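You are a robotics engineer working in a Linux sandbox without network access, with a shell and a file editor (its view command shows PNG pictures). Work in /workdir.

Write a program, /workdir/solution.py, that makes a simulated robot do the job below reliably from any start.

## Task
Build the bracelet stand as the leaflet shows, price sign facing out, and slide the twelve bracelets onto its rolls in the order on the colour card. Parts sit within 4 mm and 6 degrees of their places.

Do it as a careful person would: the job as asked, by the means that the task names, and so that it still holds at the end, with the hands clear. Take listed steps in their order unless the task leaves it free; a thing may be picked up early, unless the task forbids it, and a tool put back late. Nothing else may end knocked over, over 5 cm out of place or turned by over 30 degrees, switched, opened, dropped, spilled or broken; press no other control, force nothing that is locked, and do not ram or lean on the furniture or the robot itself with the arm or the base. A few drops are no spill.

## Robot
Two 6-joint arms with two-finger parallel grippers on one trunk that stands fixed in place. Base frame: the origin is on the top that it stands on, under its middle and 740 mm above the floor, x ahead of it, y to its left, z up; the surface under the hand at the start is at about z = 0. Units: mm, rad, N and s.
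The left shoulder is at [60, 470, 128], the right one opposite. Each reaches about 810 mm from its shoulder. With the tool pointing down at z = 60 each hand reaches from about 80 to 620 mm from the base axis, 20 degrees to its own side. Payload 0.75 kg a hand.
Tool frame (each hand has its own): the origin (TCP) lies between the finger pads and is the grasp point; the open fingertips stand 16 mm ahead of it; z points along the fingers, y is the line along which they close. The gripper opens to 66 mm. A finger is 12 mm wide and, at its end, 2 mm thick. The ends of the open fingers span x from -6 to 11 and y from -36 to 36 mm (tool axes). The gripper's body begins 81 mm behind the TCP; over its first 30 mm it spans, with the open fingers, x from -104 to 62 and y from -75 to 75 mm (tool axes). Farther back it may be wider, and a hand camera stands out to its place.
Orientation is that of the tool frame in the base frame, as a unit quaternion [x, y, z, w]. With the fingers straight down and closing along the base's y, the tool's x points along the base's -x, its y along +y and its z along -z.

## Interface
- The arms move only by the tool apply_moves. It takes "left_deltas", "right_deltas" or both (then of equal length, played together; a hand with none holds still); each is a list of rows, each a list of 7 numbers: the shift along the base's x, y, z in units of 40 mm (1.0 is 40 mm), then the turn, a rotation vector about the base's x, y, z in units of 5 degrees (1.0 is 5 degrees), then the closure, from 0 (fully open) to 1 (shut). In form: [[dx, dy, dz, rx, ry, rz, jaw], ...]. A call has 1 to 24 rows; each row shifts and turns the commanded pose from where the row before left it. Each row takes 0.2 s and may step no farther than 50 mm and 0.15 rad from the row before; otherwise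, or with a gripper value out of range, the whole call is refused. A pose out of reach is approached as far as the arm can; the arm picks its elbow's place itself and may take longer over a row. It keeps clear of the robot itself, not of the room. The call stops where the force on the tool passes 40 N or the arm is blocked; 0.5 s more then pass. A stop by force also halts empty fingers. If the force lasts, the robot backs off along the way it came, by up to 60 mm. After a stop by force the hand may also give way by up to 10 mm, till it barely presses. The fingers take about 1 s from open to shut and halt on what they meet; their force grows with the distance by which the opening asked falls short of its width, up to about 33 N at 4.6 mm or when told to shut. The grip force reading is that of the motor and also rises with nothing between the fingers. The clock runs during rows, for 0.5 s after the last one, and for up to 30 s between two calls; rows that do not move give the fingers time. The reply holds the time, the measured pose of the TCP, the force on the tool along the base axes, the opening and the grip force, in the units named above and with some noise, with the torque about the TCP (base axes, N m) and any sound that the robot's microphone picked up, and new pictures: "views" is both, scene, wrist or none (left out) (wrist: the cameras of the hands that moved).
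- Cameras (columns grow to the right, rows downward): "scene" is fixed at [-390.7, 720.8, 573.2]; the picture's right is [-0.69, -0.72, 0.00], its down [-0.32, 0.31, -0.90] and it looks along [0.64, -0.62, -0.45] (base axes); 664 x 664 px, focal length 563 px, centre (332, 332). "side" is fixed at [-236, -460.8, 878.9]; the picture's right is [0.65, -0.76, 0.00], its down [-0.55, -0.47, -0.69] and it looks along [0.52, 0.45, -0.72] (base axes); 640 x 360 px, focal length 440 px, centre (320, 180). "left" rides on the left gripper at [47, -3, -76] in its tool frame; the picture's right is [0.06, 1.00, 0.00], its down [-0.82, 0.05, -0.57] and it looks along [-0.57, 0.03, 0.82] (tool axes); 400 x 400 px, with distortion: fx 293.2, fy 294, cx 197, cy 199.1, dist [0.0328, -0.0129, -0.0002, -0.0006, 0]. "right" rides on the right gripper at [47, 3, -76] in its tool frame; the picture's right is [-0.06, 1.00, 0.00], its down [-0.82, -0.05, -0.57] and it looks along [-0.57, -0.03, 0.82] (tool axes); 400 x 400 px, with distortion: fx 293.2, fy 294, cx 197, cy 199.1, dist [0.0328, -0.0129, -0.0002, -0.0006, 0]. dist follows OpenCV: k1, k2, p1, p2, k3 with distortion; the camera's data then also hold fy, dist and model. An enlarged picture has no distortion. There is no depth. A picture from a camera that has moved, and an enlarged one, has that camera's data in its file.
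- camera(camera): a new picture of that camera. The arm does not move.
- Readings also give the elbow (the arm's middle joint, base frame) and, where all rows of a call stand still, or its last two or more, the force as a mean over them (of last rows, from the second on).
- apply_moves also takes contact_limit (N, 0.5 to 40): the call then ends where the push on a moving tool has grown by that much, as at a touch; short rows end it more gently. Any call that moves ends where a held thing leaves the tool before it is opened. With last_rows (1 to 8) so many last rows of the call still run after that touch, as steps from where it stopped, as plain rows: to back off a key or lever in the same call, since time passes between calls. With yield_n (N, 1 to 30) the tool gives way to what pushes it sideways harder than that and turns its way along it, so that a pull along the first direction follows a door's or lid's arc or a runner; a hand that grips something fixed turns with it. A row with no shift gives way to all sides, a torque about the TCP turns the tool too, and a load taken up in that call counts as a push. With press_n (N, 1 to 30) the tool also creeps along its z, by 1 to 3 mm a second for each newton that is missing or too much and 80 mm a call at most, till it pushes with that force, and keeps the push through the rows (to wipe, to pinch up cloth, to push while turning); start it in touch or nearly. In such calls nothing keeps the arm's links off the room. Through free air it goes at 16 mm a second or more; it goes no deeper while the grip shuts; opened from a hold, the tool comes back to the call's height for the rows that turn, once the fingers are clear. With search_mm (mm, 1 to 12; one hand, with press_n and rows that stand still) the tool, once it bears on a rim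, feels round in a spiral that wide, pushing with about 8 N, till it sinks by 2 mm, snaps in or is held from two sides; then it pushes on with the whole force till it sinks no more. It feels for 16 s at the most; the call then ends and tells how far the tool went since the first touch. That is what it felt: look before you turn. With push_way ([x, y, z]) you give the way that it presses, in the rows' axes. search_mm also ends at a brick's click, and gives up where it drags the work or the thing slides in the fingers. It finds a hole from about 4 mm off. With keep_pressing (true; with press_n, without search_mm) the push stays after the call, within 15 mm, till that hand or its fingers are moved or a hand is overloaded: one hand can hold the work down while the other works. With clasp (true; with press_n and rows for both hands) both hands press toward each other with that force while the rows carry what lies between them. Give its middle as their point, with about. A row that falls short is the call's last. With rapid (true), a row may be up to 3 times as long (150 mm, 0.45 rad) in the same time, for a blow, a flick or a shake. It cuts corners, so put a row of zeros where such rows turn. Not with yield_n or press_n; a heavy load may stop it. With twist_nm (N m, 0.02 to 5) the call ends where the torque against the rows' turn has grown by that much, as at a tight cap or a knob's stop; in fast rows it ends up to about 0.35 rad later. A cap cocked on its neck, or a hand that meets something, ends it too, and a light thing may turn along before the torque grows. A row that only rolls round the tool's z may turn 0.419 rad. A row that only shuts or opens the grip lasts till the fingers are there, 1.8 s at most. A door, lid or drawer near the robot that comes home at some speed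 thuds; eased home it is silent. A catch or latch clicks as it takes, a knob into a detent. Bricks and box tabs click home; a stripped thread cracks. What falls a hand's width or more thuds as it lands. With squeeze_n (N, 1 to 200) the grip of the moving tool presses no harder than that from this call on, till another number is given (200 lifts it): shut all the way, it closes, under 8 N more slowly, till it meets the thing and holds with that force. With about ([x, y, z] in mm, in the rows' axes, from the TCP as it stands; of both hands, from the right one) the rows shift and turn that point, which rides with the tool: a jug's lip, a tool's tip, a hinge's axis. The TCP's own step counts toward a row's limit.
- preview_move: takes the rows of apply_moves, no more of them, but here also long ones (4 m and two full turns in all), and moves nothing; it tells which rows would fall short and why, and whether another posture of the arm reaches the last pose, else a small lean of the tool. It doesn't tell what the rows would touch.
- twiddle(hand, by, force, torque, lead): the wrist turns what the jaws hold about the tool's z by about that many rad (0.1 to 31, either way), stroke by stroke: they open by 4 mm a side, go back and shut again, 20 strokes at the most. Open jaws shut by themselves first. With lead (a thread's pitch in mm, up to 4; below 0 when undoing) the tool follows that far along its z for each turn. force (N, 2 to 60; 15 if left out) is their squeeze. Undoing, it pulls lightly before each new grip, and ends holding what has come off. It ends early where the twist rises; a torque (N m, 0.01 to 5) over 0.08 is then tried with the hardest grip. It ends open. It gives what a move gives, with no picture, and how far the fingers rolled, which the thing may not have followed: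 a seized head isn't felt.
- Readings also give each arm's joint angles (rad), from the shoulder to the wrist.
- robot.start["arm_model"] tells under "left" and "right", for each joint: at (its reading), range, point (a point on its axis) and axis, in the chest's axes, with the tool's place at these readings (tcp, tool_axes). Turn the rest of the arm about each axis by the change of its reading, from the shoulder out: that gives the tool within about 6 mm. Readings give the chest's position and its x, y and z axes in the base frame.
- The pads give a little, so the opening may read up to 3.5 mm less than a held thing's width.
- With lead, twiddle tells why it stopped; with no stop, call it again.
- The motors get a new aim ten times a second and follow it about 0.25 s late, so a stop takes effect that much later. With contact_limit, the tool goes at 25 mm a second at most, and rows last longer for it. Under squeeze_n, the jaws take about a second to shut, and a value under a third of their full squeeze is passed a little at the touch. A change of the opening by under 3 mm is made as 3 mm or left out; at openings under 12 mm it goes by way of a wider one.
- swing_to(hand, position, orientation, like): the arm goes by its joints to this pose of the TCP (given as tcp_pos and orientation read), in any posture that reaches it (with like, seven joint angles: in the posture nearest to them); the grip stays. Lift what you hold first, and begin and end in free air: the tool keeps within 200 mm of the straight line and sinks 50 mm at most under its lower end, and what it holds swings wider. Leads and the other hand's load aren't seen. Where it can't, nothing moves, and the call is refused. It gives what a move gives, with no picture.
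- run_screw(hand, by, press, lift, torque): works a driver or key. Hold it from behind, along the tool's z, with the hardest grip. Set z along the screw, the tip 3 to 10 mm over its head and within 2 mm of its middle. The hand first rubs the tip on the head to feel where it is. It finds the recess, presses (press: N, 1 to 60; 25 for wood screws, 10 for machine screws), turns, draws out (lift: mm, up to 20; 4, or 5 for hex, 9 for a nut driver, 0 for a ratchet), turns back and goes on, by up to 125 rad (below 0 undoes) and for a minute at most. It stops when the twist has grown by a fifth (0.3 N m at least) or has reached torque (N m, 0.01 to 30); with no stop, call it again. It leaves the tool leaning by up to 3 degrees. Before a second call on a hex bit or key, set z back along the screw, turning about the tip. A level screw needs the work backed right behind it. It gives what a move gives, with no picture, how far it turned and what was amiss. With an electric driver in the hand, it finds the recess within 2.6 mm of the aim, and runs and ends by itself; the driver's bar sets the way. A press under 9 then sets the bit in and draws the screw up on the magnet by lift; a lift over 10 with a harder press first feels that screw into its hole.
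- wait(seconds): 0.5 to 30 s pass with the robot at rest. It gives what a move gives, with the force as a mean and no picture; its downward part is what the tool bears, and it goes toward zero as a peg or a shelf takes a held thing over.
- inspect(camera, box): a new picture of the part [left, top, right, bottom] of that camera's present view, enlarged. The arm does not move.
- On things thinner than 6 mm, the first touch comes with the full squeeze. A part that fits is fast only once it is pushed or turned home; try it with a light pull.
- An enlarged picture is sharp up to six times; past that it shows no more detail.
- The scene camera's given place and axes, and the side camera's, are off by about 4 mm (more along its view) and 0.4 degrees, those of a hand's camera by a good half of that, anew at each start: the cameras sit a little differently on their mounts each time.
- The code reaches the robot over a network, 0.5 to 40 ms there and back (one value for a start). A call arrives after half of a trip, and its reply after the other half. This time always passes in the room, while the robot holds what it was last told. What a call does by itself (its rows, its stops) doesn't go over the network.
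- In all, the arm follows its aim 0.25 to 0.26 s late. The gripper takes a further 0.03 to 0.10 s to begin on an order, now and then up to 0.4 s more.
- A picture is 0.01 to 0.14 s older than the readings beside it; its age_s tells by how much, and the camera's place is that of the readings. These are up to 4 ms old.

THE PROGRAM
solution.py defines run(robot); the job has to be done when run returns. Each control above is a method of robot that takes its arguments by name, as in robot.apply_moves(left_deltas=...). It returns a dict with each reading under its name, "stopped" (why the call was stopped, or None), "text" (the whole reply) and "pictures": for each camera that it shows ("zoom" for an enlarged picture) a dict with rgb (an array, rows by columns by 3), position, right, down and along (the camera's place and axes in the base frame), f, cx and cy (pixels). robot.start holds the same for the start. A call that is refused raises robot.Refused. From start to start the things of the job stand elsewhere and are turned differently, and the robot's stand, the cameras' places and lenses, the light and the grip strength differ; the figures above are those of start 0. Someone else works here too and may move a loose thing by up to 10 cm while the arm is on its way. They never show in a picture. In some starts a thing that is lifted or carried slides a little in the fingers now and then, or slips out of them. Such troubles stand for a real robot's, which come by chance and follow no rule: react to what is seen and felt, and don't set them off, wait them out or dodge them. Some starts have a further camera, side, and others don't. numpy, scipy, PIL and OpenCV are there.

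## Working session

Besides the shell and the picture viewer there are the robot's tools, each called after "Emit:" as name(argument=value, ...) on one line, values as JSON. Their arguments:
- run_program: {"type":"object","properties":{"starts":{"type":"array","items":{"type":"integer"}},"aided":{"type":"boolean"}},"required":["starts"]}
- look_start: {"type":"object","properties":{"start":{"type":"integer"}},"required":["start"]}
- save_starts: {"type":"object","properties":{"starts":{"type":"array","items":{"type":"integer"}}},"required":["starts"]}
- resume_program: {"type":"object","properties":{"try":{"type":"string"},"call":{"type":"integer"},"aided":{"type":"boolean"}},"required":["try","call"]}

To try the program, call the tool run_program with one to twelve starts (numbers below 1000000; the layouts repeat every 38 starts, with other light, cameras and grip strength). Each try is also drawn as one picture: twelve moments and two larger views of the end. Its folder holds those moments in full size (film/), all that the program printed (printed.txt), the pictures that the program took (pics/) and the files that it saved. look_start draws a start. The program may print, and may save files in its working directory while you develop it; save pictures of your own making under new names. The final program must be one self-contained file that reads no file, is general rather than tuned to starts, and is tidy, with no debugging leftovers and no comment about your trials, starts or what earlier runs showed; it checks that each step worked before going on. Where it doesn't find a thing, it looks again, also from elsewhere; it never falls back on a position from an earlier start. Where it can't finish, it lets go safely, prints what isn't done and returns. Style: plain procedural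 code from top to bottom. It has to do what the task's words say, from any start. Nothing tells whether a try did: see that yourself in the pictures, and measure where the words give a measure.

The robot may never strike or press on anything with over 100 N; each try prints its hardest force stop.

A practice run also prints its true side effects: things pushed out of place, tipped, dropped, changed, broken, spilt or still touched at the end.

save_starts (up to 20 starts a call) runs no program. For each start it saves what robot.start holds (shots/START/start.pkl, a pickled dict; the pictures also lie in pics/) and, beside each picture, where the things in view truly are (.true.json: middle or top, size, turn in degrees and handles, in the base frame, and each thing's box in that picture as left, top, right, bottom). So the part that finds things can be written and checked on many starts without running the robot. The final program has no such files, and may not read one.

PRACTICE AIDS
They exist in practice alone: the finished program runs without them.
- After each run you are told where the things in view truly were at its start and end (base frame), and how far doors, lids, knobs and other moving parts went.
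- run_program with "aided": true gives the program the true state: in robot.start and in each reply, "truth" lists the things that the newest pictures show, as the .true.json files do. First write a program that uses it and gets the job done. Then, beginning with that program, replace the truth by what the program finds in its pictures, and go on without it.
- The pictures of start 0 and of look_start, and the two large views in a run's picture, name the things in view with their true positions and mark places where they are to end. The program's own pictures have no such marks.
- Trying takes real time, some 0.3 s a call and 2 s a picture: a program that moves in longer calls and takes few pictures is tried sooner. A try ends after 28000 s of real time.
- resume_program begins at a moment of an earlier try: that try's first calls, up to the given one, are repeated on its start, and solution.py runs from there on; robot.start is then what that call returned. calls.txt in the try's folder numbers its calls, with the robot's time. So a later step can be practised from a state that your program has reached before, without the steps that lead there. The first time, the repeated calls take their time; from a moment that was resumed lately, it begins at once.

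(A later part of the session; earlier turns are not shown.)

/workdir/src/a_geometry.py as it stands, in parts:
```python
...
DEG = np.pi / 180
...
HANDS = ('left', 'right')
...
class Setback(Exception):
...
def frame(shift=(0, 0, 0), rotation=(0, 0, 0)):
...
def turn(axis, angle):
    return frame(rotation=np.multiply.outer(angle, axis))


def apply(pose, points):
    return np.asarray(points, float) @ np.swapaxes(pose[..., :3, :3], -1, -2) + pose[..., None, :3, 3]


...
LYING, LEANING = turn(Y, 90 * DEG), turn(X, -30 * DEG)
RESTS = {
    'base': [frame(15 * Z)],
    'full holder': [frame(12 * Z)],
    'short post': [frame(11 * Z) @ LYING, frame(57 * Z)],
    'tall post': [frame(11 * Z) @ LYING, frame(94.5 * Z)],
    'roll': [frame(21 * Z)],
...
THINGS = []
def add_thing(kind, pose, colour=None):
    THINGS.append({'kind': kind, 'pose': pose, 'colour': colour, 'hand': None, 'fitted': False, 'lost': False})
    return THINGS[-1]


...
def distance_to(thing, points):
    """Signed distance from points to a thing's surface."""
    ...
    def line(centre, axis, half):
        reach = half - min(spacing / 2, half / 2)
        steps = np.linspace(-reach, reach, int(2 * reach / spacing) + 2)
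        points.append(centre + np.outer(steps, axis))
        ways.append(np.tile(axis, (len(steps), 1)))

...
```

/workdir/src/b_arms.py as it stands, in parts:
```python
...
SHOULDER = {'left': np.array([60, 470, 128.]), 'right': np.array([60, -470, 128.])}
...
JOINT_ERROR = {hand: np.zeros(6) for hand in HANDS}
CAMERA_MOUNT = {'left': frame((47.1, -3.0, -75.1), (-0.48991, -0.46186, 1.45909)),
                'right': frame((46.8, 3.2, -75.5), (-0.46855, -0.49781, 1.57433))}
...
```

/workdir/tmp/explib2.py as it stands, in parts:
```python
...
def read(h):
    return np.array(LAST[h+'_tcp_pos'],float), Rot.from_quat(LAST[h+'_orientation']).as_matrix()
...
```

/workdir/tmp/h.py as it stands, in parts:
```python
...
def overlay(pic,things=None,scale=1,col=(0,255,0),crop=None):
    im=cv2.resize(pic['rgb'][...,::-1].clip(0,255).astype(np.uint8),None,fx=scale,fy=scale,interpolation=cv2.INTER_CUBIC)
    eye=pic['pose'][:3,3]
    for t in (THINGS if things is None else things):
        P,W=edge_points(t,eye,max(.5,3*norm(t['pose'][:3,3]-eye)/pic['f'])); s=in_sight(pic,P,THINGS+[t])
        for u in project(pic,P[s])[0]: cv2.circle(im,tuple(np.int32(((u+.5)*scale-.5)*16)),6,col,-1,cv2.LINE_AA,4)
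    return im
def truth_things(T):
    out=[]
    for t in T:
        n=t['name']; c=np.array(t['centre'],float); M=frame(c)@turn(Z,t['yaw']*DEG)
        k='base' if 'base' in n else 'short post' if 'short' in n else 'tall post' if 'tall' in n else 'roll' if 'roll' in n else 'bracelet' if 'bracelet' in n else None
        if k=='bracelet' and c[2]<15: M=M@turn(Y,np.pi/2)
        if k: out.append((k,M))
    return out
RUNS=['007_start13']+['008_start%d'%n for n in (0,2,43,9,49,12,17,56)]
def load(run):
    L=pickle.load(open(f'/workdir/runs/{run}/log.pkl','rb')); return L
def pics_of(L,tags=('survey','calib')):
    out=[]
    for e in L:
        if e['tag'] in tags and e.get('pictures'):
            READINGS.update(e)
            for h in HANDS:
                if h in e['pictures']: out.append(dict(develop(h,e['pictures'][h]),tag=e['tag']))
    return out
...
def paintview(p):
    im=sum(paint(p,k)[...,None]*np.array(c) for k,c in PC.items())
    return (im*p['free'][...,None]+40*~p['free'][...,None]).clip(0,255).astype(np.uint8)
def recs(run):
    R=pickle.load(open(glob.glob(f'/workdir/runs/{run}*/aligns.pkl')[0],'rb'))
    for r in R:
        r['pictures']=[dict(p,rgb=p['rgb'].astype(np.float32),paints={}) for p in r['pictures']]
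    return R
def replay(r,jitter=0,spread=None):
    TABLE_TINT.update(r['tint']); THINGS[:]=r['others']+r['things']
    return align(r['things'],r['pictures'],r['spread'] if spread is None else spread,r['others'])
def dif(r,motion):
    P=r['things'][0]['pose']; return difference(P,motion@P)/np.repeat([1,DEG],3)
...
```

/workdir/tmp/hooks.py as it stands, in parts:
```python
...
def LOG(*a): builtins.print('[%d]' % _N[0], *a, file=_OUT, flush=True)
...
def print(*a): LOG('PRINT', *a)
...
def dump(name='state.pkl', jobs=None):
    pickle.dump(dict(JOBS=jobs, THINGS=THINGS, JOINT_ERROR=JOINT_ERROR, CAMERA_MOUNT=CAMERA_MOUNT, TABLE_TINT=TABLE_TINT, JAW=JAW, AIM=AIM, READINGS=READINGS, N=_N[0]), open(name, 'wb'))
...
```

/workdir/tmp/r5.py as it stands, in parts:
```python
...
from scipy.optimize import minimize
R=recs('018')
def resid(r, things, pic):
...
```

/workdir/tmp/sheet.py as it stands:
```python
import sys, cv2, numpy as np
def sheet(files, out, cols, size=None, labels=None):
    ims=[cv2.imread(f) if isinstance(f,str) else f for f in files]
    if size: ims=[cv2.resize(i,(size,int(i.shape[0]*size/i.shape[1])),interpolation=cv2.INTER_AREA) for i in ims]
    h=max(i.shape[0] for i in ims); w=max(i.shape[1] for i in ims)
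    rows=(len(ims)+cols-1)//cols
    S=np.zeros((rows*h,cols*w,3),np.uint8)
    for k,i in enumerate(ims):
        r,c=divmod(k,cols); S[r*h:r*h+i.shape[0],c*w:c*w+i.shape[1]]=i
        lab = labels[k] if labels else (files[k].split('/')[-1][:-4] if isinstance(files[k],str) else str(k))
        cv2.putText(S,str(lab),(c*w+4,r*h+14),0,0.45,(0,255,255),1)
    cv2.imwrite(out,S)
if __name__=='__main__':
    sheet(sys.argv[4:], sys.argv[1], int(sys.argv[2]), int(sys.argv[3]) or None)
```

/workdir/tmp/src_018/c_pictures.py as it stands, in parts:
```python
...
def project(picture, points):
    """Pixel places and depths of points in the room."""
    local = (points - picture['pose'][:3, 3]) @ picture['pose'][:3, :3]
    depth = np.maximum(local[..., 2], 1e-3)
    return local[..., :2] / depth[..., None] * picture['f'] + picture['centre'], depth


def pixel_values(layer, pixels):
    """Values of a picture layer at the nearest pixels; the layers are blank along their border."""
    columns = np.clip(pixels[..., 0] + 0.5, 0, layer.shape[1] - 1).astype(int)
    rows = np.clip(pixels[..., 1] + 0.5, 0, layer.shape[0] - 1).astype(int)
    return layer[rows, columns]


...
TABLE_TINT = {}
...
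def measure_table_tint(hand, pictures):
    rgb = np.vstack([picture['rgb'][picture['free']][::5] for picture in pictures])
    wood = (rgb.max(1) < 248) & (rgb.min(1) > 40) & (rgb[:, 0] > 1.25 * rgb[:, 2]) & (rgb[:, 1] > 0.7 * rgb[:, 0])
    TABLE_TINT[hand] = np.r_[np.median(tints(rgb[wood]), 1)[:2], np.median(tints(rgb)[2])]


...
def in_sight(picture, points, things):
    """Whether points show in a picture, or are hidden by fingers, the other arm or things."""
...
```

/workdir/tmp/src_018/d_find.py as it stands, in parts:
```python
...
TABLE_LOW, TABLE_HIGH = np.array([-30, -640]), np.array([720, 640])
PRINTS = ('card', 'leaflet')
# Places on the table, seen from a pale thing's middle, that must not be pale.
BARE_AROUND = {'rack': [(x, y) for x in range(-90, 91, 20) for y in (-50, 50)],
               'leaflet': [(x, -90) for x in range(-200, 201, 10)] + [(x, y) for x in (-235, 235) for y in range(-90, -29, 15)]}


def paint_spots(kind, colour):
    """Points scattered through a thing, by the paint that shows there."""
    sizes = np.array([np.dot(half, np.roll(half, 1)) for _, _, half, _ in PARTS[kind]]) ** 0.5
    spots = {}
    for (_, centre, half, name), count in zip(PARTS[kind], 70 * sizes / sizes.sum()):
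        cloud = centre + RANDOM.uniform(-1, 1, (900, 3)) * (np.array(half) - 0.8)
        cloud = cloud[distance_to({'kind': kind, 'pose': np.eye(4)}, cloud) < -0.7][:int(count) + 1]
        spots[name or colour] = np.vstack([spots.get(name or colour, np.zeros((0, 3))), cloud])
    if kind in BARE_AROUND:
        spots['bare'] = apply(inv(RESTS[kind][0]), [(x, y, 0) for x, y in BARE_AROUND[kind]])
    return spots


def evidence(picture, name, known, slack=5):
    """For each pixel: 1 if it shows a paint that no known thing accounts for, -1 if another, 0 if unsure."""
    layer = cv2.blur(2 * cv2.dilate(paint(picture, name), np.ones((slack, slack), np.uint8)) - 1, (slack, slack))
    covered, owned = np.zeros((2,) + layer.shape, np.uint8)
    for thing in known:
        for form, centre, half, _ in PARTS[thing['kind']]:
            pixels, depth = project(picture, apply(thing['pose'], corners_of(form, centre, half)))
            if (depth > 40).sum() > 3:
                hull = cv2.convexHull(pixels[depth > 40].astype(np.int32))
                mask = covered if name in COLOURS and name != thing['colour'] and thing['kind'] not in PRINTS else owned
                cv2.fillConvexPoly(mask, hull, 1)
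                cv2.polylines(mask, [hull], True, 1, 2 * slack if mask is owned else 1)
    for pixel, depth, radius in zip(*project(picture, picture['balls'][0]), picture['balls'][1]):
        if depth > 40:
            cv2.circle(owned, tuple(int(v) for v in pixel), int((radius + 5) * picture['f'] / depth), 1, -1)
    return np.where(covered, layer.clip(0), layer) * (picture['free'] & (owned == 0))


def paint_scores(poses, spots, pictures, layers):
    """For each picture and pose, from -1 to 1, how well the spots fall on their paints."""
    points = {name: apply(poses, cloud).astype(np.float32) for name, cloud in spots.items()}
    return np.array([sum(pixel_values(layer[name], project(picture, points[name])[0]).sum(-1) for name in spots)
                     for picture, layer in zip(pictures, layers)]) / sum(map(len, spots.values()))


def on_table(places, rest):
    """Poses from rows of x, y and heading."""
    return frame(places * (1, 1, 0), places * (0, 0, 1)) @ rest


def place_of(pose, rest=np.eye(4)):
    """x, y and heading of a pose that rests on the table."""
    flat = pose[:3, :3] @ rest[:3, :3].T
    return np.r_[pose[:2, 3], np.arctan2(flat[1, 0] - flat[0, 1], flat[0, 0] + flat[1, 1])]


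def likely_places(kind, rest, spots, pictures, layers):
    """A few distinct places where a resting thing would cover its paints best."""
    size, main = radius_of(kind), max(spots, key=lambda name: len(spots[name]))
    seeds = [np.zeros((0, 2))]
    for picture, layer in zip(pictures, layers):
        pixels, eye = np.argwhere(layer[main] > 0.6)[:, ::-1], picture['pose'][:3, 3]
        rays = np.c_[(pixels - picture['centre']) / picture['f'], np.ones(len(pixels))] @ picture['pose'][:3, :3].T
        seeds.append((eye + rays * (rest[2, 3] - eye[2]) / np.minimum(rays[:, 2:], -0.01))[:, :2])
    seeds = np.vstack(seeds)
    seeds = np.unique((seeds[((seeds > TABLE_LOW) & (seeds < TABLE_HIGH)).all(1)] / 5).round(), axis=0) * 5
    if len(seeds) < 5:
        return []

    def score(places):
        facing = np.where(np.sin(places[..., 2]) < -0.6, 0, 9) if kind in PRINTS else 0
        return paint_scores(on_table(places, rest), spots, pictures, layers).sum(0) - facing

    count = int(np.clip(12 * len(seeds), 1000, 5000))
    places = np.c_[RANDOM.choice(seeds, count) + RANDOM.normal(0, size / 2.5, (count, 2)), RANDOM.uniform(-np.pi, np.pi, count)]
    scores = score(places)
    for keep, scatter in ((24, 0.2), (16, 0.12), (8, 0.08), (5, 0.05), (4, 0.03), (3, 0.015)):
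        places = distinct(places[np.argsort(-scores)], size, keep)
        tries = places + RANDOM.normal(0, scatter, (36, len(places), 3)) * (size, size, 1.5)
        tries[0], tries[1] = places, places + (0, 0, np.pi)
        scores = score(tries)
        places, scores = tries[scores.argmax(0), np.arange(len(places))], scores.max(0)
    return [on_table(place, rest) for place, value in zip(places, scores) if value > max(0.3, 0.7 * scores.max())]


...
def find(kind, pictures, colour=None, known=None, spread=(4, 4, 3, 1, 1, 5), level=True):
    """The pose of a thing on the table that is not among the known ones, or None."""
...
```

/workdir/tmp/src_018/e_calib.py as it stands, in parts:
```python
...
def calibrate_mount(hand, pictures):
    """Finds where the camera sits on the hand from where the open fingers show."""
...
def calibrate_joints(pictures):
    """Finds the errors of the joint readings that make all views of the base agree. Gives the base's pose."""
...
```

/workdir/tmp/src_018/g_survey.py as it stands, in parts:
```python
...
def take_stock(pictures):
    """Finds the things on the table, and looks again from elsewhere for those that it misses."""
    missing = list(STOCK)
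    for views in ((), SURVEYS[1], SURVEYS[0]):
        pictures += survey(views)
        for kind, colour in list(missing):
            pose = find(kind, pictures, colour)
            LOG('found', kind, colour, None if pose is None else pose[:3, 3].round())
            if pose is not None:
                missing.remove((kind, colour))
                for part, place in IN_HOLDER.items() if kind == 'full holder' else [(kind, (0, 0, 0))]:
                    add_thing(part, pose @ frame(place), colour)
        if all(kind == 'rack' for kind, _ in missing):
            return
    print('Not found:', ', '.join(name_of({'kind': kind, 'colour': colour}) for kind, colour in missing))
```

```bash
cd /workdir/tmp; cat > r7.py <<'E'
from h import *
R=recs('018')
for r in R:
    if 160<r['N']<305 or 480<r['N']<620:
        t=r['things'][0]
        if t['kind']=='bracelet' and (t['hand'] or t['pose'][2,3]>80) or t['kind']=='roll' and t['fitted']:
            m,s,d=replay(r)
            if t['hand']:
                p=r['pictures'][0]; g=CAMERA_MOUNT[p['hand']]@inv(p['pose'])@m@t['pose']
                print(r['N'],'  ring in tool',g[:3,3].round(1),'tilt %.1f skew %.1f'%(np.arctan2(g[0,0]*np.sign(-g[2,0]),abs(g[2,0]))/DEG,np.arcsin(g[1,0])/DEG),'%.2f>%.2f'%(r['res'][1],s), end='\n')
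            elif t['kind']=='roll': print(r['N'],'cam',dif(r,m).round(1),'%.2f>%.2f d%.1f'%(r['res'][1],s,d),end=' ')
            else: print(r['N'],'  hung',dif(r,m).round(1),'%.2f>%.2f'%(r['res'][1],s))
E
sed -i "s/^R=recs('018')/state('018'); R=recs('018')/" r7.py; python3 r7.py
```

```text
166 cam [ 0.6 -1.5  3.  -1.  -0.6  0. ] 0.91>0.91 d1.1 166   ring in tool [ 4.8 -0.1 11. ] tilt -17.0 skew -0.1 0.67>0.93
169 cam [ 0.4 -0.7  1.8 -0.9  0.1 -0.1] 0.90>0.93 d0.1 169   ring in tool [ 4.  -0.  12.2] tilt -15.6 skew 0.0 0.65>0.77
175 cam [ 0.8 -1.8  2.2 -0.9 -0.7 -0. ] 0.93>0.93 d0.3 175   hung [-0.8  2.1  0.6 -0.6 -0.   0.5] 0.74>0.90
191 cam [-1.3 -1.3  0.6  0.1 -0.5 -0.3] 0.86>0.79 d1.6 191   ring in tool [ 4.6 -0.1 10.1] tilt -31.8 skew -1.8 0.71>0.98
194 cam [-0.9  0.1  1.5  0.2  0.1 -0.1] 0.93>0.97 d0.2 194   ring in tool [ 4.7 -0.   9.9] tilt -32.1 skew -1.6 0.73>0.96
199 cam [-0.9  0.3  0.6  0.2 -0.6 -0.1] 0.94>0.97 d0.3 199   hung [ 0.3 -0.1  0.4 -0.9 -0.  -0.3] 0.84>0.89
213 cam [ 0.9 -0.2  1.3 -0.6 -0.   0.2] 1.00>1.00 d1.6 213   ring in tool [ 3.2 -0.1  6.3] tilt -74.5 skew 0.1 0.86>1.00
216 cam [ 1.5  0.3 -0.4 -0.4  1.7  0.7] 0.93>0.87 d0.3 216   ring in tool [ 3.2 -0.2  6.3] tilt -74.5 skew 0.2 0.47>1.00
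222 cam [ 0.6 -1.   0.7 -0.6 -1.1  0. ] 0.82>0.79 d0.5 222   ring in tool [3.3 0.  6.2] tilt -74.5 skew -0.1 0.92>0.98
225 cam [ 0.2 -0.1  0.1  0.5 -0.4  0.2] 0.80>0.81 d0.1 225   ring in tool [ 2.7 -0.1  5.9] tilt -73.1 skew -0.2 0.65>0.81
231 cam [-0.2  0.1 -0.1 -0.1  0.6  0. ] 0.84>0.84 d0.2 231   hung [ 0.1 -0.9  0.4 -0.8 -0.   0.5] 0.87>0.97
244 cam [-0.8 -0.1  1.2 -0.9 -1.3 -0.1] 0.76>0.75 d0.6 244   ring in tool [ 2.7 -0.  10.6] tilt -16.3 skew -0.1 0.67>0.96
247 cam [-0.4  0.7  2.1 -0.2 -1.5 -0.2] 0.79>0.80 d0.2 247   ring in tool [ 2.7  0.  11. ] tilt -16.8 skew 0.1 0.75>0.95
252 cam [-0.2  0.3  1.6 -0.2 -1.8 -0.3] 0.84>0.91 d0.4 252   hung [-0.3  1.6 -0.2  1.   0.  -3. ] 0.86>0.89
266 cam [ 0.3 -2.6 -0.8  1.1 -0.3 -0.2] 0.75>0.66 d0.7 266   ring in tool [ 4.  -0.1 10.9] tilt -16.7 skew -0.6 0.64>0.97
269 cam [ 0.8 -0.8  2.1 -0.2  0.4  0.2] 0.60>0.66 d0.3 269 cam [ 0.9 -0.6  2.2 -0.1  0.4  0.3] 0.66>0.68 d0.3 269   ring in tool [ 3.9 -0.1 11.1] tilt -16.7 skew -0.7 0.75>0.98
274 cam [ 1.  -0.3  3.3 -0.8  0.1  0.3] 0.78>0.79 d0.6 274   hung [-0.1 -4.6  0.6 -1.1 -0.   0.7] 0.79>0.94
276   hung [0.8 7.1 1.6 1.9 0.  0.5] 0.87>0.91
283 cam [ 1.2 -2.3 -1.3  1.7  0.2  0.3] 0.77>0.69 d0.7 283   ring in tool [ 4.2 -0.1 10.7] tilt -13.8 skew 0.8 0.66>0.96
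286 cam [ 0.5 -1.8  2.3 -1.6  0.3  0. ] 0.71>0.71 d0.4 286   ring in tool [ 4.  -0.  11.1] tilt -13.7 skew 1.0 0.75>0.95
291 cam [ 0.5  0.1  2.8 -0.4  0.8  0.1] 0.74>0.73 d0.5 291   hung [-0.5 -0.7  1.8  1.   0.   0.1] 0.92>0.94
487 cam [-1.1  2.   2.8 -0.9 -0.3 -0.1] 0.92>0.93 d0.9 487   ring in tool [ 4.2 -0.2  9.9] tilt -17.4 skew 0.4 0.71>0.94
490 cam [-1.2  2.9  2.  -0.9  0.3 -0.1] 0.97>0.93 d0.1 490   ring in tool [ 4.  -0.  10.4] tilt -17.6 skew 1.0 0.75>0.89
495 cam [-0.8  1.8  2.6 -1.1 -0.2  0.1] 0.98>0.96 d0.2 495   hung [-0.2  3.6  1.  -0.5 -0.  -0.5] 0.82>0.84
511 cam [-1.8  4.6  0.7 -0.3 -0.4 -0.3] 0.94>0.97 d1.1 511   ring in tool [ 4.1  0.  10.2] tilt -16.3 skew 1.4 0.76>0.96
514 cam [-1.8  3.7  1.8  0.1  0.  -0.2] 0.90>0.91 d0.1 514   ring in tool [ 4.1  0.  10.2] tilt -16.7 skew 1.0 0.58>0.98
520 cam [-0.4  5.2  1.4 -0.8 -0.5 -0.4] 0.92>0.89 d0.7 520   ring in tool [ 4.   0.  10.1] tilt -15.9 skew 1.4 0.64>0.94
523 cam [-0.9  4.   2.5  0.1 -0.9 -0.1] 0.78>0.81 d0.1 523   ring in tool [ 2.9 -0.2 11.8] tilt -14.3 skew 1.2 0.75>0.84
528 cam [-0.4  4.5  2.6  0.1 -0.8 -0.3] 0.90>0.93 d0.3 528   hung [ 0.5 -2.7 -0.9 -0.1  0.  -3.7] 0.75>0.87
542 cam [-0.9  2.7  1.   0.8 -0.3  0.3] 0.80>0.81 d0.5 542   ring in tool [ 3.6 -0.1 11.2] tilt -16.3 skew -0.1 0.69>0.99
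545 cam [-0.9  2.7  2.1 -0.5 -0.5  0.2] 0.79>0.80 d0.2 545   ring in tool [ 3.5 -0.1 11.4] tilt -16.4 skew -0.1 0.62>0.95
551 cam [-0.7  3.2  2.6 -0.2 -0.2  0.1] 0.86>0.88 d0.4 551   hung [ 0.1  1.3  0.2 -0.9 -0.   1.8] 0.88>0.92
565 cam [-1.3  3.9 -0.3 -1.8 -0.1 -0.6] 0.78>0.73 d0.6 565   ring in tool [ 3.4 -0.  11.3] tilt -16.1 skew -0.1 0.61>0.97
568 cam [-1.8  4.4  1.5 -0.2 -0.5 -0.2] 0.73>0.74 d0.2 568   ring in tool [ 3.4  0.1 11.3] tilt -16.6 skew -0.2 0.66>0.92
573 cam [-1.6  3.9  1.3 -0.5 -0.4 -0.5] 0.77>0.76 d0.4 573   hung [-0.1 -1.   0.3 -0.4 -0.   2.6] 0.87>0.88
587 cam [-1.8  3.1  2.3  0.3 -0.7 -0.8] 0.89>0.88 d0.5 587   ring in tool [ 0.8 -0.  10.2] tilt -15.3 skew -0.4 0.62>0.95
590 cam [-1.1  3.8  2.9 -0.2 -0.2  0. ] 0.84>0.84 d0.3 590   ring in tool [ 0.2  0.1 11. ] tilt -15.1 skew 0.1 0.76>0.79
595 cam [-1.1  4.3  3.4 -0.1 -0.4 -0.3] 0.90>0.88 d0.5 595   hung [-0.3 -0.3 -0.4 -0.3  0.  -1. ] 0.88>0.89
608 cam [-1.7  4.1 -1.1 -0.8 -0.5  0.3] 0.77>0.80 d0.6 608   ring in tool [3.  0.1 5.5] tilt -55.5 skew 0.3 0.98>0.58
611 cam [-2.4  3.1  1.9  0.5 -1.3  0.4] 0.66>0.70 d0.2 611   ring in tool [ 4.  -0.   6.7] tilt -59.5 skew 0.2 0.88>0.90
618 cam [-1.1  3.1  1.3 -0.7 -0.8 -0.2] 0.74>0.77 d0.1 618   hung [-0.7  0.2  1.2 -0.9 -0.  -0.2] 0.82>0.98
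```

```bash
cd /workdir/tmp; cat t7.py; ls /workdir/runs; ls /workdir/runs/018_start13/pics | head -5
```

```text
exec(open('/workdir/tmp/h.py').read())
M0=dict(CAMERA_MOUNT); ims=[]
runs=[r for r in RUNS if len(sys.argv)<2 or r.split('start')[1] in sys.argv[1:]]
if len(runs)==1: LOG=print
for run in runs:
    L=load(run); THINGS.clear(); CAMERA_MOUNT.update(M0); JOINT_ERROR.update({h:np.zeros(6) for h in HANDS}); P=pics_of(L); t0=time.time()
    for h in HANDS:
        S=[p for p in P if p['hand']==h and p['tag']=='survey']; calibrate_mount(h,S[:4]); measure_table_tint(h,S)
        add_thing('foot',frame(SHOULDER[h]*(1,1,0)+10*Z)@LYING)
    add_thing('trunk',LYING)
    P=pics_of(L); S=[p for p in P if p['tag']=='survey']
    ok=sum(sight_base(p)[1]>.05 for p in S),sum(sight_base(p)[1]>.05 for p in P); base=add_thing('base',calibrate_joints(P)); t1=time.time()
    for kind,n in (('card',1),('leaflet',1),('full holder',1),('roll',2),('rack',2)):
        for _ in range(n):
            M=find(kind,S)
            if M is None: print('MISSING',kind)
            elif kind=='full holder':
                for k,pl in IN_HOLDER.items(): add_thing(k,M@frame(pl))
            else: add_thing(kind,M)
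    for c in COLOURS*2:
        M=find('bracelet',S,c)
        if M is None: print('MISSING',c)
        else: add_thing('bracelet',M,c)
    M=find('sign',S)
    if M is None: print('MISSING sign')
    else: add_thing('sign',M)
    err=[]
    for k,M in truth_things(L[0]['truth']):
        c=min([t for t in THINGS if t['kind']==k],key=lambda t:norm(t['pose'][:3,3]-M[:3,3]),default=None)
        if c is None: continue
        a=np.degrees(np.arccos(min(1,abs(c['pose'][:3,0]@M[:3,0]) if k!='base' else c['pose'][:3,0]@M[:3,0])))
        err.append('%s%.0f/%.0f'%(k[:2],norm(c['pose'][:3,3]-M[:3,3]),a))
    print(run,ok,' '.join(err),'t %.1f %.1f'%(t1-t0,time.time()-t1))
    print('   ',[(t['kind'],*t['pose'][:3,3].round().astype(int).tolist(),round(np.degrees(np.arctan2(t['pose'][1,0],t['pose'][0,0])))) for t in THINGS if t['kind'] in('card','leaflet','sign','rack')])
    if len(runs)==1: ims=[overlay(p) for p in S[2:]]
if ims: sheet(ims,'/workdir/tmp/a.png',4,400)
002_start0
003_start1
004_start1
004_start13
004_start14
005_start0
006_start0
006_start12
006_start13
006_start17
006_start2
006_start43
006_start49
006_start56
006_start9
007_start13
008_start0
008_start12
008_start17
008_start2
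008_start43
008_start49
008_start56
008_start9
009_start13
010_start13
011_start13
012_start13
013_start13
014_start13
015_start13
016_start13
017_start13
018_start13
019_start13
020_start13
000_left.json
000_left.png
000_right.json
000_right.png
000_scene.json
```

```bash
cd /workdir; python3 - <<'E'
p='src/d_find.py'; s=open(p).read()
s=s.replace("""        cloud = cloud[distance_to({'kind': kind, 'pose': np.eye(4)}, cloud) < -0.7][:int(count) + 1]
""","""        inside = distance_to({'kind': kind, 'pose': np.eye(4)}, cloud) < -0.7
        cloud = cloud[inside & (cloud[:, 2] < -95 if kind == 'leaflet' else True)][:int(count) + 1]
""")
s=s.replace('''"""Points scattered through a thing, by the paint that shows there."""''','''"""Points scattered through a thing, by the paint that shows there; of the leaflet, only where the table is behind it."""''')
s=s.replace("[(x, -90) for x in range(-200, 201, 10)] + [(x, y) for x in (-235, 235) for y in range(-90, -29, 15)]","[(x, -90) for x in range(-200, 201, 20)] + [(x, y) for x in (-250, -225, 225, 250) for y in range(-75, -14, 15)]")
open(p,'w').write(s)
E
cd tmp; cat > t8.py <<'E'
from h import *
import os
def prepared(run):
    f='/workdir/tmp/prep_%s.pkl'%run
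    if not os.path.exists(f):
        import h as H
        L=load(run); THINGS.clear(); CAMERA_MOUNT.update(M0); JOINT_ERROR.update({h:np.zeros(6) for h in HANDS}); P=pics_of(L)
        for h in HANDS:
            S=[p for p in P if p['hand']==h and p['tag']=='survey']; calibrate_mount(h,S[:4]); measure_table_tint(h,S)
            add_thing('foot',frame(SHOULDER[h]*(1,1,0)+10*Z)@LYING)
        add_thing('trunk',LYING); P=pics_of(L); add_thing('base',calibrate_joints(P))
        pickle.dump(([dict(p,paints={},rgb=p['rgb'].clip(0,255).astype(np.uint8)) for p in P],THINGS,dict(TABLE_TINT),dict(CAMERA_MOUNT),dict(JOINT_ERROR)),open(f,'wb'))
    P,T,tt,cm,je=pickle.load(open(f,'rb')); THINGS[:]=T; TABLE_TINT.update(tt); CAMERA_MOUNT.update(cm); JOINT_ERROR.update(je)
    return [dict(p,rgb=p['rgb'].astype(np.float32)) for p in P]
M0=dict(CAMERA_MOUNT)
if __name__=='__main__':
  ims=[]
  for run in RUNS:
    P=prepared(run); add_thing('card',find('card',P)); res=[find('leaflet',P) for _ in range(3)]
    print(run,THINGS[-1]['pose'][:3,3].round(),[None if M is None else (M[:2,3].round().tolist(),round(place_of(M,RESTS['leaflet'][0])[2]/DEG)) for M in res])
    if res[0] is not None:
        t=add_thing('leaflet',res[0]); pts=apply(res[0],[(x,-3,z) for x in (-210,-100,0,100,210) for z in (-148,-100)])
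        ims.append(overlay(max(P,key=lambda p:in_sight(p,pts,[]).sum()),[t],col=(0,0,255)))
  sheet(ims,'/workdir/tmp/a.png',5,280)
E
python3 t8.py
```

```text
007_start13 [669. 364.  65.] [([626.0, -235.0], -87), ([626.0, -235.0], -87), ([618.0, -159.0], -86)]
008_start0 [677. 371.  65.] [([626.0, -241.0], -91), ([625.0, -257.0], -92), ([627.0, -263.0], -92)]
008_start2 [634. 164.  65.] [([618.0, -279.0], -89), ([619.0, -306.0], -90), ([619.0, -306.0], -90)]
008_start43 [660. 287.  65.] [([636.0, -212.0], -88), ([636.0, -212.0], -88), ([637.0, -211.0], -88)]
008_start9 [550. 303.  65.] [([575.0, -284.0], -84), ([575.0, -284.0], -84), ([575.0, -285.0], -84)]
008_start49 [653. 226.  65.] [([621.0, -188.0], -90), ([633.0, -338.0], -90), ([633.0, -338.0], -90)]
008_start12 [625. 175.  65.] [([612.0, -320.0], -94), ([622.0, -346.0], -94), ([614.0, -316.0], -94)]
008_start17 [671.  44.  65.] [([614.0, -447.0], -92), ([612.0, -499.0], -92), ([612.0, -499.0], -92)]
008_start56 [641. 277.  65.] [([598.0, -246.0], -91), ([596.0, -307.0], -91), ([601.0, -322.0], -91)]
```

```bash
cd /workdir/tmp; cat > q.py <<'E'
from t8 import *
ims=[]
for run in ('007_start13','008_start49','008_start12','008_start17'):
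    P=prepared(run); S=[p for p in P if p['hand']=='right' and p['tag']=='survey']
    for p in S[4:6]: ims+=[p['rgb'][...,::-1].astype(np.uint8),paintview(p)]
sheet(ims,'/workdir/tmp/a.png',4,280)
E
python3 q.py
```

```text
(no output)
```

View /workdir/tmp/a.png

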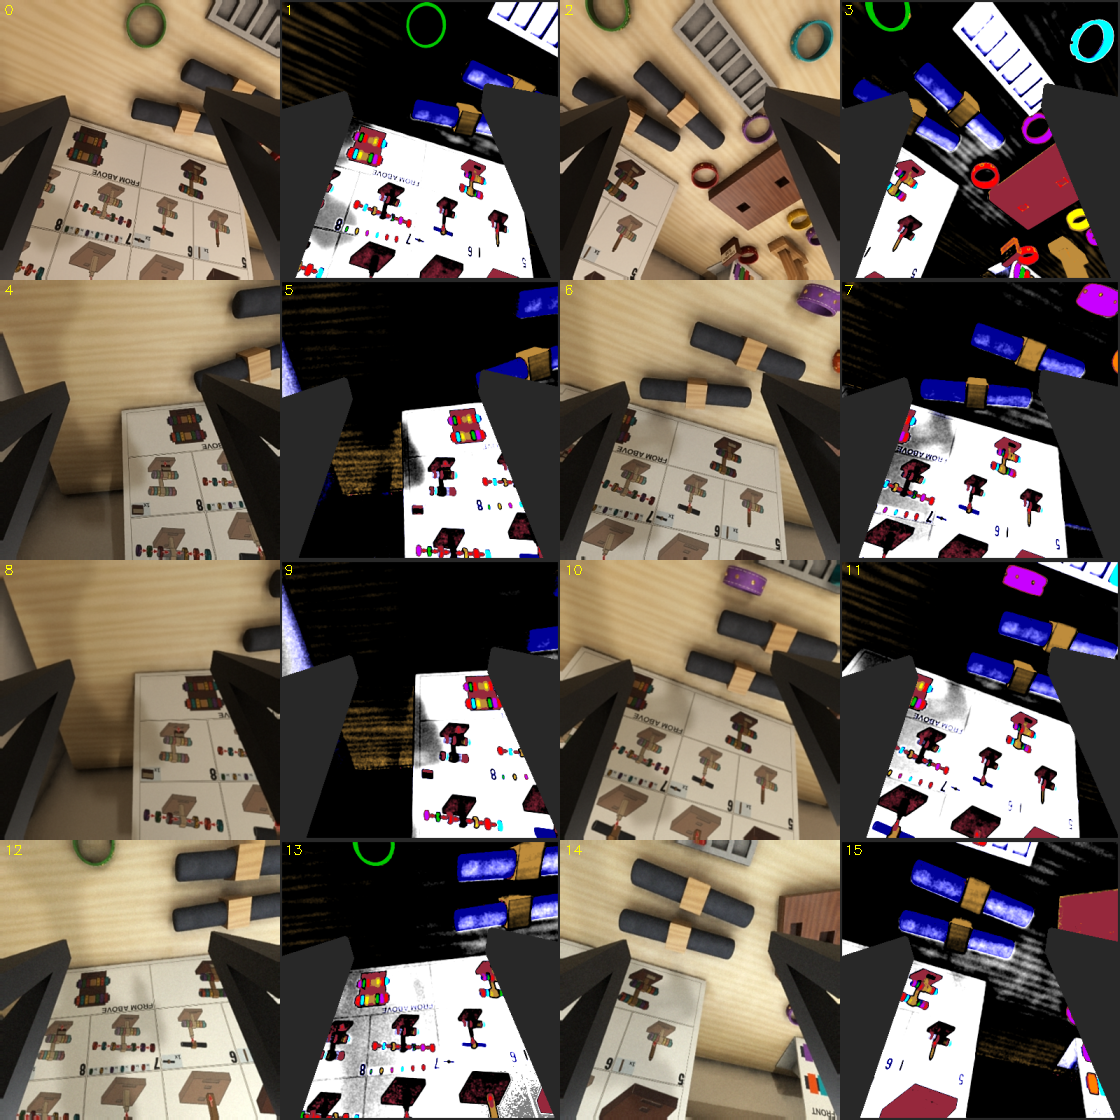

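```bash
cd /workdir; python3 - <<'E'
p='src/d_find.py'; s=open(p).read()
s=s.replace("""    return np.where(covered, layer.clip(0), layer) * (picture['free'] & (owned == 0))""","""    return np.where(covered, layer.clip(0), layer).clip(max=name != 'bare') * (picture['free'] & (owned == 0))""")
s=s.replace("""for picture, layer in zip(pictures, layers)]) / sum(map(len, spots.values()))""","""for picture, layer in zip(pictures, layers)]) / SPOTS""")
s=s.replace("70 * sizes / sizes.sum()","SPOTS * sizes / sizes.sum()").replace("PRINTS = ('card', 'leaflet')\n","PRINTS = ('card', 'leaflet')\nSPOTS = 70\n")
open(p,'w').write(s)
E
cd tmp; python3 t8.py
```

```text
007_start13 [669. 364.  65.] [([627.0, -235.0], -86), ([624.0, -232.0], -87), ([618.0, -218.0], -88)]
008_start0 [670. 366.  65.] [([628.0, -264.0], -92), ([625.0, -257.0], -92), ([627.0, -200.0], -95)]
008_start2 [634. 164.  65.] [([622.0, -309.0], -89), ([624.0, -302.0], -90), ([619.0, -306.0], -90)]
008_start43 [660. 287.  65.] [([633.0, -201.0], -90), None, ([630.0, -196.0], -89)]
008_start9 [550. 303.  65.] [([575.0, -285.0], -84), ([575.0, -286.0], -84), ([572.0, -281.0], -84)]
008_start49 [653. 226.  65.] [([625.0, -320.0], -90), ([624.0, -298.0], -90), ([627.0, -293.0], -89)]
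008_start12 [625. 175.  65.] [None, ([620.0, -329.0], -95), None]
008_start17 [684.  52.  65.] [([612.0, -488.0], -92), ([622.0, -498.0], -92), ([615.0, -504.0], -93)]
008_start56 [641. 277.  65.] [None, None, None]
```

```bash
cd /workdir/tmp; cat > q.py <<'E'
from t8 import *
import h; h.LOG=print
ims=[]
for run in ('008_start56','008_start12','008_start0'):
    P=prepared(run); add_thing('card',find('card',P)); 
    spots=paint_spots('leaflet',None); layers=[{n:evidence(p,n,THINGS) for n in spots} for p in P]
    for _ in range(2):
        c=likely_places('leaflet',RESTS['leaflet'][0],spots,P,layers)
        print([(place_of(M,RESTS['leaflet'][0])*(1,1,1/DEG)).round().tolist() for M in c],[paint_scores(M,spots,P,layers).sum().round(2) for M in c])
    find('leaflet',P)
    t=add_thing('leaflet',c[0]); sc=paint_scores(c[0],spots,P,layers)
    for k in np.argsort(-sc)[:4]: ims.append(overlay(P[k],[t],col=(0,0,255)))
sheet(ims,'/workdir/tmp/a.png',4,300)
E
python3 q.py | grep -v "find card"
```

```text
[[675.0, -296.0, -85.0], [682.0, -184.0, -67.0], [742.0, -346.0, -41.0]] [np.float32(6.0), np.float32(5.23), np.float32(4.57)]
[[672.0, -296.0, -86.0], [706.0, -314.0, -41.0]] [np.float32(6.0), np.float32(5.08)]
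  find leaflet None [ 682. -309.  129.] -92 sum 5.70 max 0.73 share 0.31
  find leaflet None [ 627. -208.  129.] -104 sum 5.47 max 0.61 share 0.37
  find leaflet None [ 778. -377.  129.] -44 sum 4.32 max 0.81 share 0.32
[[657.0, -304.0, -81.0], [614.0, -201.0, -78.0], [634.0, -114.0, -48.0]] [np.float32(5.27), np.float32(4.74), np.float32(4.08)]
[[644.0, -309.0, -87.0], [628.0, -131.0, -59.0], [678.0, -344.0, -56.0]] [np.float32(5.27), np.float32(4.17), np.float32(4.11)]
  find leaflet None [ 623. -305.  129.] -91 sum 5.90 max 0.84 share 0.96
  find leaflet None [ 736. -200.  129.] -43 sum 4.69 max 0.78 share 0.39
  find leaflet None [ 692. -367.  129.] -57 sum 4.51 max 0.87 share 0.42
[[626.0, -217.0, -91.0], [723.0, -138.0, -52.0]] [np.float32(5.54), np.float32(4.67)]
[[625.0, -216.0, -92.0], [745.0, -96.0, -37.0]] [np.float32(5.56), np.float32(5.45)]
  find leaflet None [ 628. -226.  129.] -93 sum 6.26 max 0.95 share 0.97
  find leaflet None [751. -98. 129.] -37 sum 5.53 max 0.87 share 0.16
```

View /workdir/tmp/a.png

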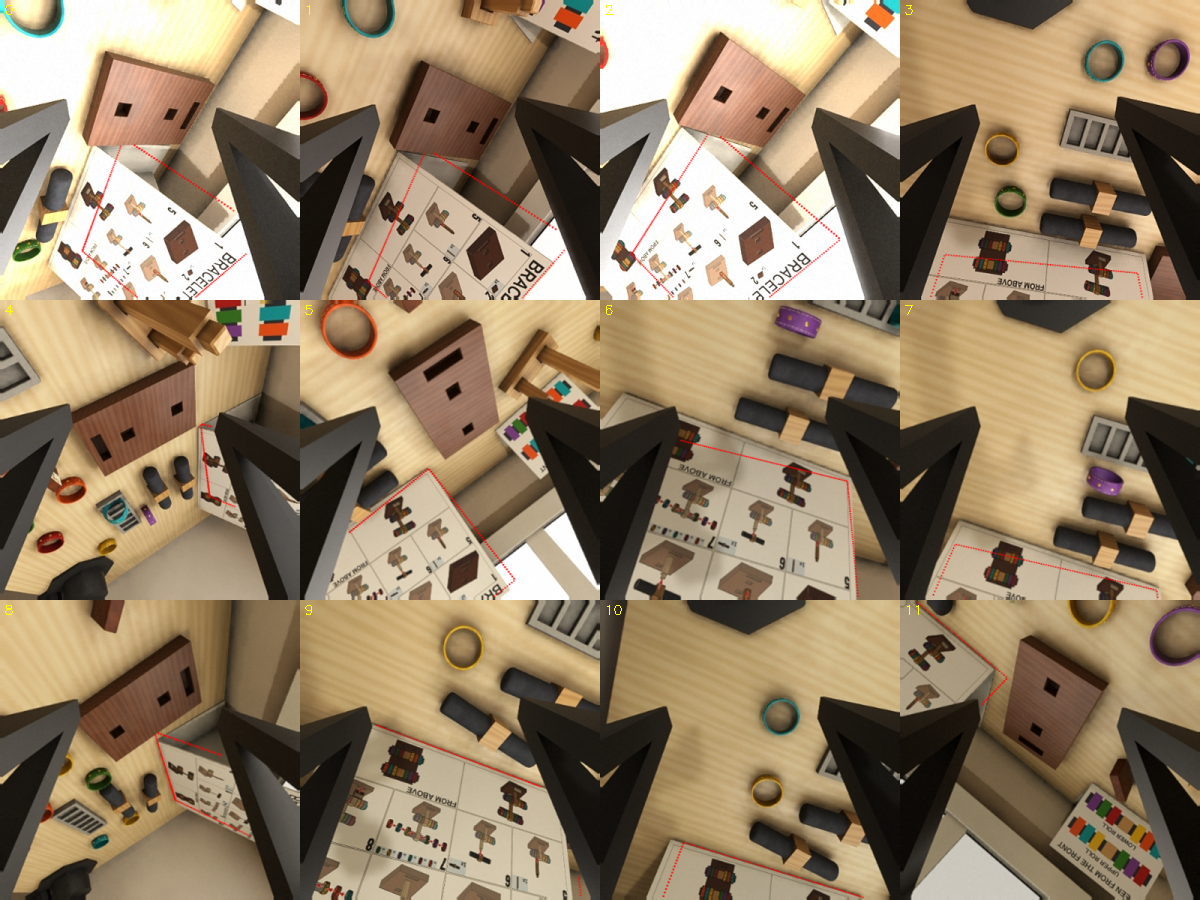

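```bash
cd /workdir; python3 - <<'E'
p='src/d_find.py'; s=open(p).read()
i=s.index("'leaflet': [(x, -90)"); j=s.index("\n",i)
s=s[:i]+"""'leaflet': [(x, y) for x in range(-200, 201, 40) for y in (-85, -100, -120, -145, -175)]
               + [(x, y) for x in (-290, -255, -225, 225, 255, 290) for y in range(-75, -14, 15)]}"""+s[j:]
s=s.replace("cloud[:, 2] < -95","cloud[:, 2] < -60")
open(p,'w').write(s)
E
cd tmp; python3 t8.py
```

```text
007_start13 [669. 364.  65.] [None, None, None]
008_start0 [677. 371.  65.] [None, None, None]
008_start2 [634. 164.  65.] [None, None, None]
008_start43 [660. 287.  65.] [None, None, None]
008_start9 [550. 303.  65.] [None, None, None]
008_start49 [653. 226.  65.] [None, None, None]
008_start12 [625. 175.  65.] [None, None, None]
008_start17 [682.  58.  65.] [None, None, None]
008_start56 [641. 278.  65.] [None, None, None]Traceback (most recent call last):
  File "/workdir/tmp/t8.py", line 24, in <module>
    sheet(ims,'/workdir/tmp/a.png',5,280)
    ~~~~~^^^^^^^^^^^^^^^^^^^^^^^^^^^^^^^^
  File "/workdir/tmp/sheet.py", line 5, in sheet
    h=max(i.shape[0] for i in ims); w=max(i.shape[1] for i in ims)
ValueError: max() iterable argument is empty
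```

```bash
cd /workdir; python3 - <<'E'
p='src/d_find.py'; s=open(p).read()
s=s.replace("max(spots, key=lambda name: len(spots[name]))","max(spots, key=lambda name: len(spots[name]) * (name != 'bare'))")
open(p,'w').write(s)
E
cd tmp; python3 t8.py
```

```text
007_start13 [669. 364.  65.] [([619.0, -225.0], -87), ([624.0, -232.0], -87), ([620.0, -228.0], -87)]
008_start0 [670. 366.  65.] [([626.0, -258.0], -92), ([625.0, -257.0], -92), ([626.0, -258.0], -92)]
008_start2 [634. 164.  65.] [([620.0, -280.0], -89), ([619.0, -306.0], -90), ([619.0, -306.0], -90)]
008_start43 [660. 287.  65.] [([630.0, -212.0], -89), ([668.0, -245.0], -89), ([630.0, -222.0], -89)]
008_start9 [550. 303.  65.] [([577.0, -285.0], -84), ([576.0, -286.0], -84), ([561.0, -225.0], -82)]
008_start49 [655. 237.  65.] [([627.0, -302.0], -90), ([622.0, -327.0], -91), ([633.0, -338.0], -90)]
008_start12 [625. 175.  65.] [([612.0, -320.0], -94), ([611.0, -321.0], -94), ([611.0, -306.0], -95)]
008_start17 [684.  52.  65.] [([618.0, -493.0], -92), None, ([611.0, -506.0], -93)]
008_start56 [641. 277.  65.] [None, ([600.0, -318.0], -91), ([600.0, -318.0], -91)]
```

```bash
cd /workdir/tmp; cat > q.py <<'E'
from t8 import *
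ims=[]
for run in RUNS:
    P=prepared(run); add_thing('card',find('card',P)); out=[]
    for _ in range(4):
        spots=paint_spots('leaflet',None); layers=[{n:evidence(p,n,THINGS) for n in spots} for p in P]
        c=likely_places('leaflet',RESTS['leaflet'][0],spots,P,layers); M=max(c,key=lambda M:paint_scores(M,spots,P,layers).sum())
        out.append((place_of(M,RESTS['leaflet'][0])*(1,1,1/DEG)).round().astype(int).tolist()+[round(float(paint_scores(M,spots,P,layers).sum()),1)])
    print(run,out)
E
python3 q.py
```

```text
007_start13 [[634, -226, -86, 4.6], [621, -212, -88, 4.5], [624, -212, -90, 4.9], [618, -228, -87, 4.4]]
008_start0 [[629, -236, -89, 5.2], [622, -224, -90, 5.6], [637, -239, -93, 4.4], [636, -234, -91, 4.5]]
008_start2 [[622, -292, -93, 7.0], [624, -284, -89, 6.8], [618, -299, -86, 6.5], [623, -302, -88, 5.9]]
008_start43 [[634, -196, -94, 3.8], [636, -228, -87, 3.4], [632, -187, -90, 3.5], [629, -211, -90, 3.5]]
008_start9 [[560, -231, -85, 4.6], [559, -262, -85, 5.2], [572, -244, -84, 4.5], [564, -258, -87, 5.0]]
008_start49 [[628, -301, -85, 5.6], [623, -299, -93, 4.5], [618, -321, -92, 5.4], [622, -320, -93, 5.3]]
008_start12 [[614, -306, -90, 5.2], [623, -318, -92, 5.5], [614, -300, -94, 5.6], [619, -296, -97, 4.7]]
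008_start17 [[609, -502, -93, 4.5], [613, -481, -93, 5.5], [618, -465, -91, 4.5], [626, -464, -93, 5.1]]
008_start56 [[601, -315, -87, 5.8], [631, -306, -91, 5.9], [645, -300, -85, 4.9], [611, -189, -97, 5.3]]
```

```bash
cd /workdir; python3 - <<'E'
p='src/d_find.py'; s=open(p).read()
i=s.index("PRINTS = ("); j=s.index("def paint_spots")
s=s[:i]+'''SPOTS = 70
# Places on the table beside a rack, which must not be pale.
BESIDE_RACK = np.array([(x, y, -7) for x in range(-90, 91, 20) for y in (-50, 50)])


'''+s[j:]
s=s.replace("""        inside = distance_to({'kind': kind, 'pose': np.eye(4)}, cloud) < -0.7
        cloud = cloud[inside & (cloud[:, 2] < -60 if kind == 'leaflet' else True)][:int(count) + 1]
""","""        cloud = cloud[distance_to({'kind': kind, 'pose': np.eye(4)}, cloud) < -0.7][:int(count) + 1]
""")
s=s.replace('''; of the leaflet, only where the table is behind it."""''','''."""''')
s=s.replace("""    if kind in BARE_AROUND:
        spots['bare'] = apply(inv(RESTS[kind][0]), [(x, y, 0) for x, y in BARE_AROUND[kind]])
    return spots
""","""    return dict(spots, bare=BESIDE_RACK) if kind == 'rack' else spots
""")
s=s.replace("len(spots[name]) * (name != 'bare'))","len(spots[name]))")
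s=s.replace("and thing['kind'] not in PRINTS else owned","and thing['kind'] not in ('card', 'leaflet') else owned").replace("if kind in PRINTS else 0","if kind == 'card' else 0")
s+='''

def find_leaflet(pictures):
    """The leaflet's pose: where a long strip of the table is hidden by paper, with none before or beside it."""
    def grid(xs, ys):
        return np.stack(np.meshgrid(xs, ys, 0., indexing='ij'), -1)[:, :, 0]

    cells, window = grid(np.arange(300, 800, 5), np.arange(-800, 800, 5)), grid(*[np.arange(-290, 291, 5)] * 2)
    votes = np.array([pixel_values(evidence(picture, 'pale', THINGS), project(picture, cells)[0]) for picture in pictures])
    paper, best = votes.sum(0) / (np.abs(votes).sum(0) + 1), (0.7, None)
    for heading in np.arange(-120, -59, 1.5) * DEG:
        x, y, _ = np.moveaxis(apply(turn(Z, -heading), window), -1, 0)
        strip = (np.abs(x) < 210) & (np.abs(y + 44) < 30)
        beside = (np.abs(x) < 260) & (np.abs(y + 64) < 50) & ~strip
        scores = cv2.filter2D(paper, -1, strip / strip.sum() - beside / beside.sum(), borderType=cv2.BORDER_CONSTANT)
        if scores.max() > best[0]:
            best = scores.max(), on_table(cells.reshape(-1, 3)[scores.argmax()] + heading * Z, RESTS['leaflet'][0])
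    LOG('leaflet', best[0])
    return best[1]
'''
open(p,'w').write(s)
p='src/g_survey.py'; s=open(p).read()
s=s.replace("pose = find(kind, pictures, colour)\n","pose = find_leaflet(pictures) if kind == 'leaflet' else find(kind, pictures, colour)\n")
open(p,'w').write(s)
E
cd tmp; sed -i "s/res=\[find('leaflet',P) for _ in range(3)\]/res=[find_leaflet(P),find_leaflet([p for p in P if p['tag']=='survey'])]/; s/^if __name__=='__main__':/if __name__=='__main__':\n  import h; h.LOG=lambda *a:a[0]=='leaflet' and print('%.2f'%a[1],end=' ')/" t8.py; time python3 t8.py
```

```text
1.34 1.14 007_start13 [669. 364.  65.] [([615.0, -230.0], -87), ([615.0, -230.0], -87)]
1.39 1.14 008_start0 [669. 366.  65.] [([620.0, -240.0], -92), ([620.0, -245.0], -92)]
1.44 1.21 008_start2 [634. 164.  65.] [([610.0, -295.0], -90), ([610.0, -300.0], -90)]
1.27 1.17 008_start43 [660. 287.  65.] [([625.0, -210.0], -90), ([625.0, -210.0], -90)]
1.27 1.10 008_start9 [550. 303.  65.] [([560.0, -270.0], -84), ([560.0, -270.0], -84)]
1.33 1.13 008_start49 [653. 226.  65.] [([615.0, -320.0], -90), ([615.0, -325.0], -90)]
1.25 1.03 008_start12 [625. 175.  65.] [([610.0, -315.0], -94), ([610.0, -315.0], -94)]
1.27 1.04 008_start17 [671.  44.  65.] [([610.0, -485.0], -93), ([610.0, -485.0], -93)]
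0.97 0.93 008_start56 [641. 277.  65.] [([590.0, -320.0], -90), ([590.0, -320.0], -90)]
real	0m10.428s
user	0m11.754s
sys	0m0.372s
```

View /workdir/tmp/a.png

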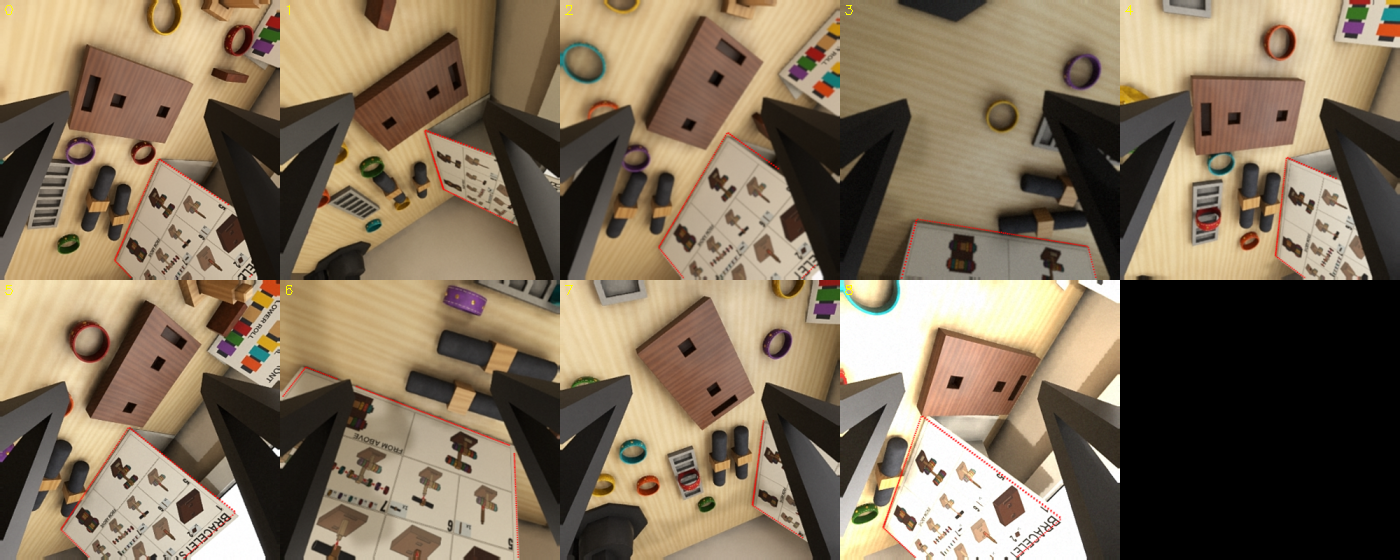

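```bash
cd /workdir/tmp; cat > q.py <<'E'
from t8 import *
ims=[]
for run in RUNS:
    P=prepared(run)
    g=np.stack(np.meshgrid(np.arange(850,-150,-4.),np.arange(900,-900,-4.),0.,indexing='ij'),-1)[:,:,0]
    num=np.zeros(g.shape); den=np.zeros(g.shape[:2])+1e-9
    for p in P:
        u,d=project(p,g); e=p['pose'][:3,3]; w=pixel_values(p['free'],u)*(d>50)*(e[2]/norm(g-e,axis=2))**16
        num+=pixel_values(p['rgb'],u)*w[...,None]; den+=w
    im=(num/den[...,None])[...,::-1].clip(0,255).astype(np.uint8).copy()
    for y in (-700,-600,600,700): cv2.line(im,((900-y)//4,0),((900-y)//4,250),(0,255,0),1)
    cv2.line(im,(0,150//4),(450,150//4),(0,255,0),1)
    ims.append(im)
cv2.imwrite('a.png',np.vstack([np.hstack(ims[i:i+3]) for i in (0,3,6)]))
E
python3 q.py
```

```text
(no output)
```

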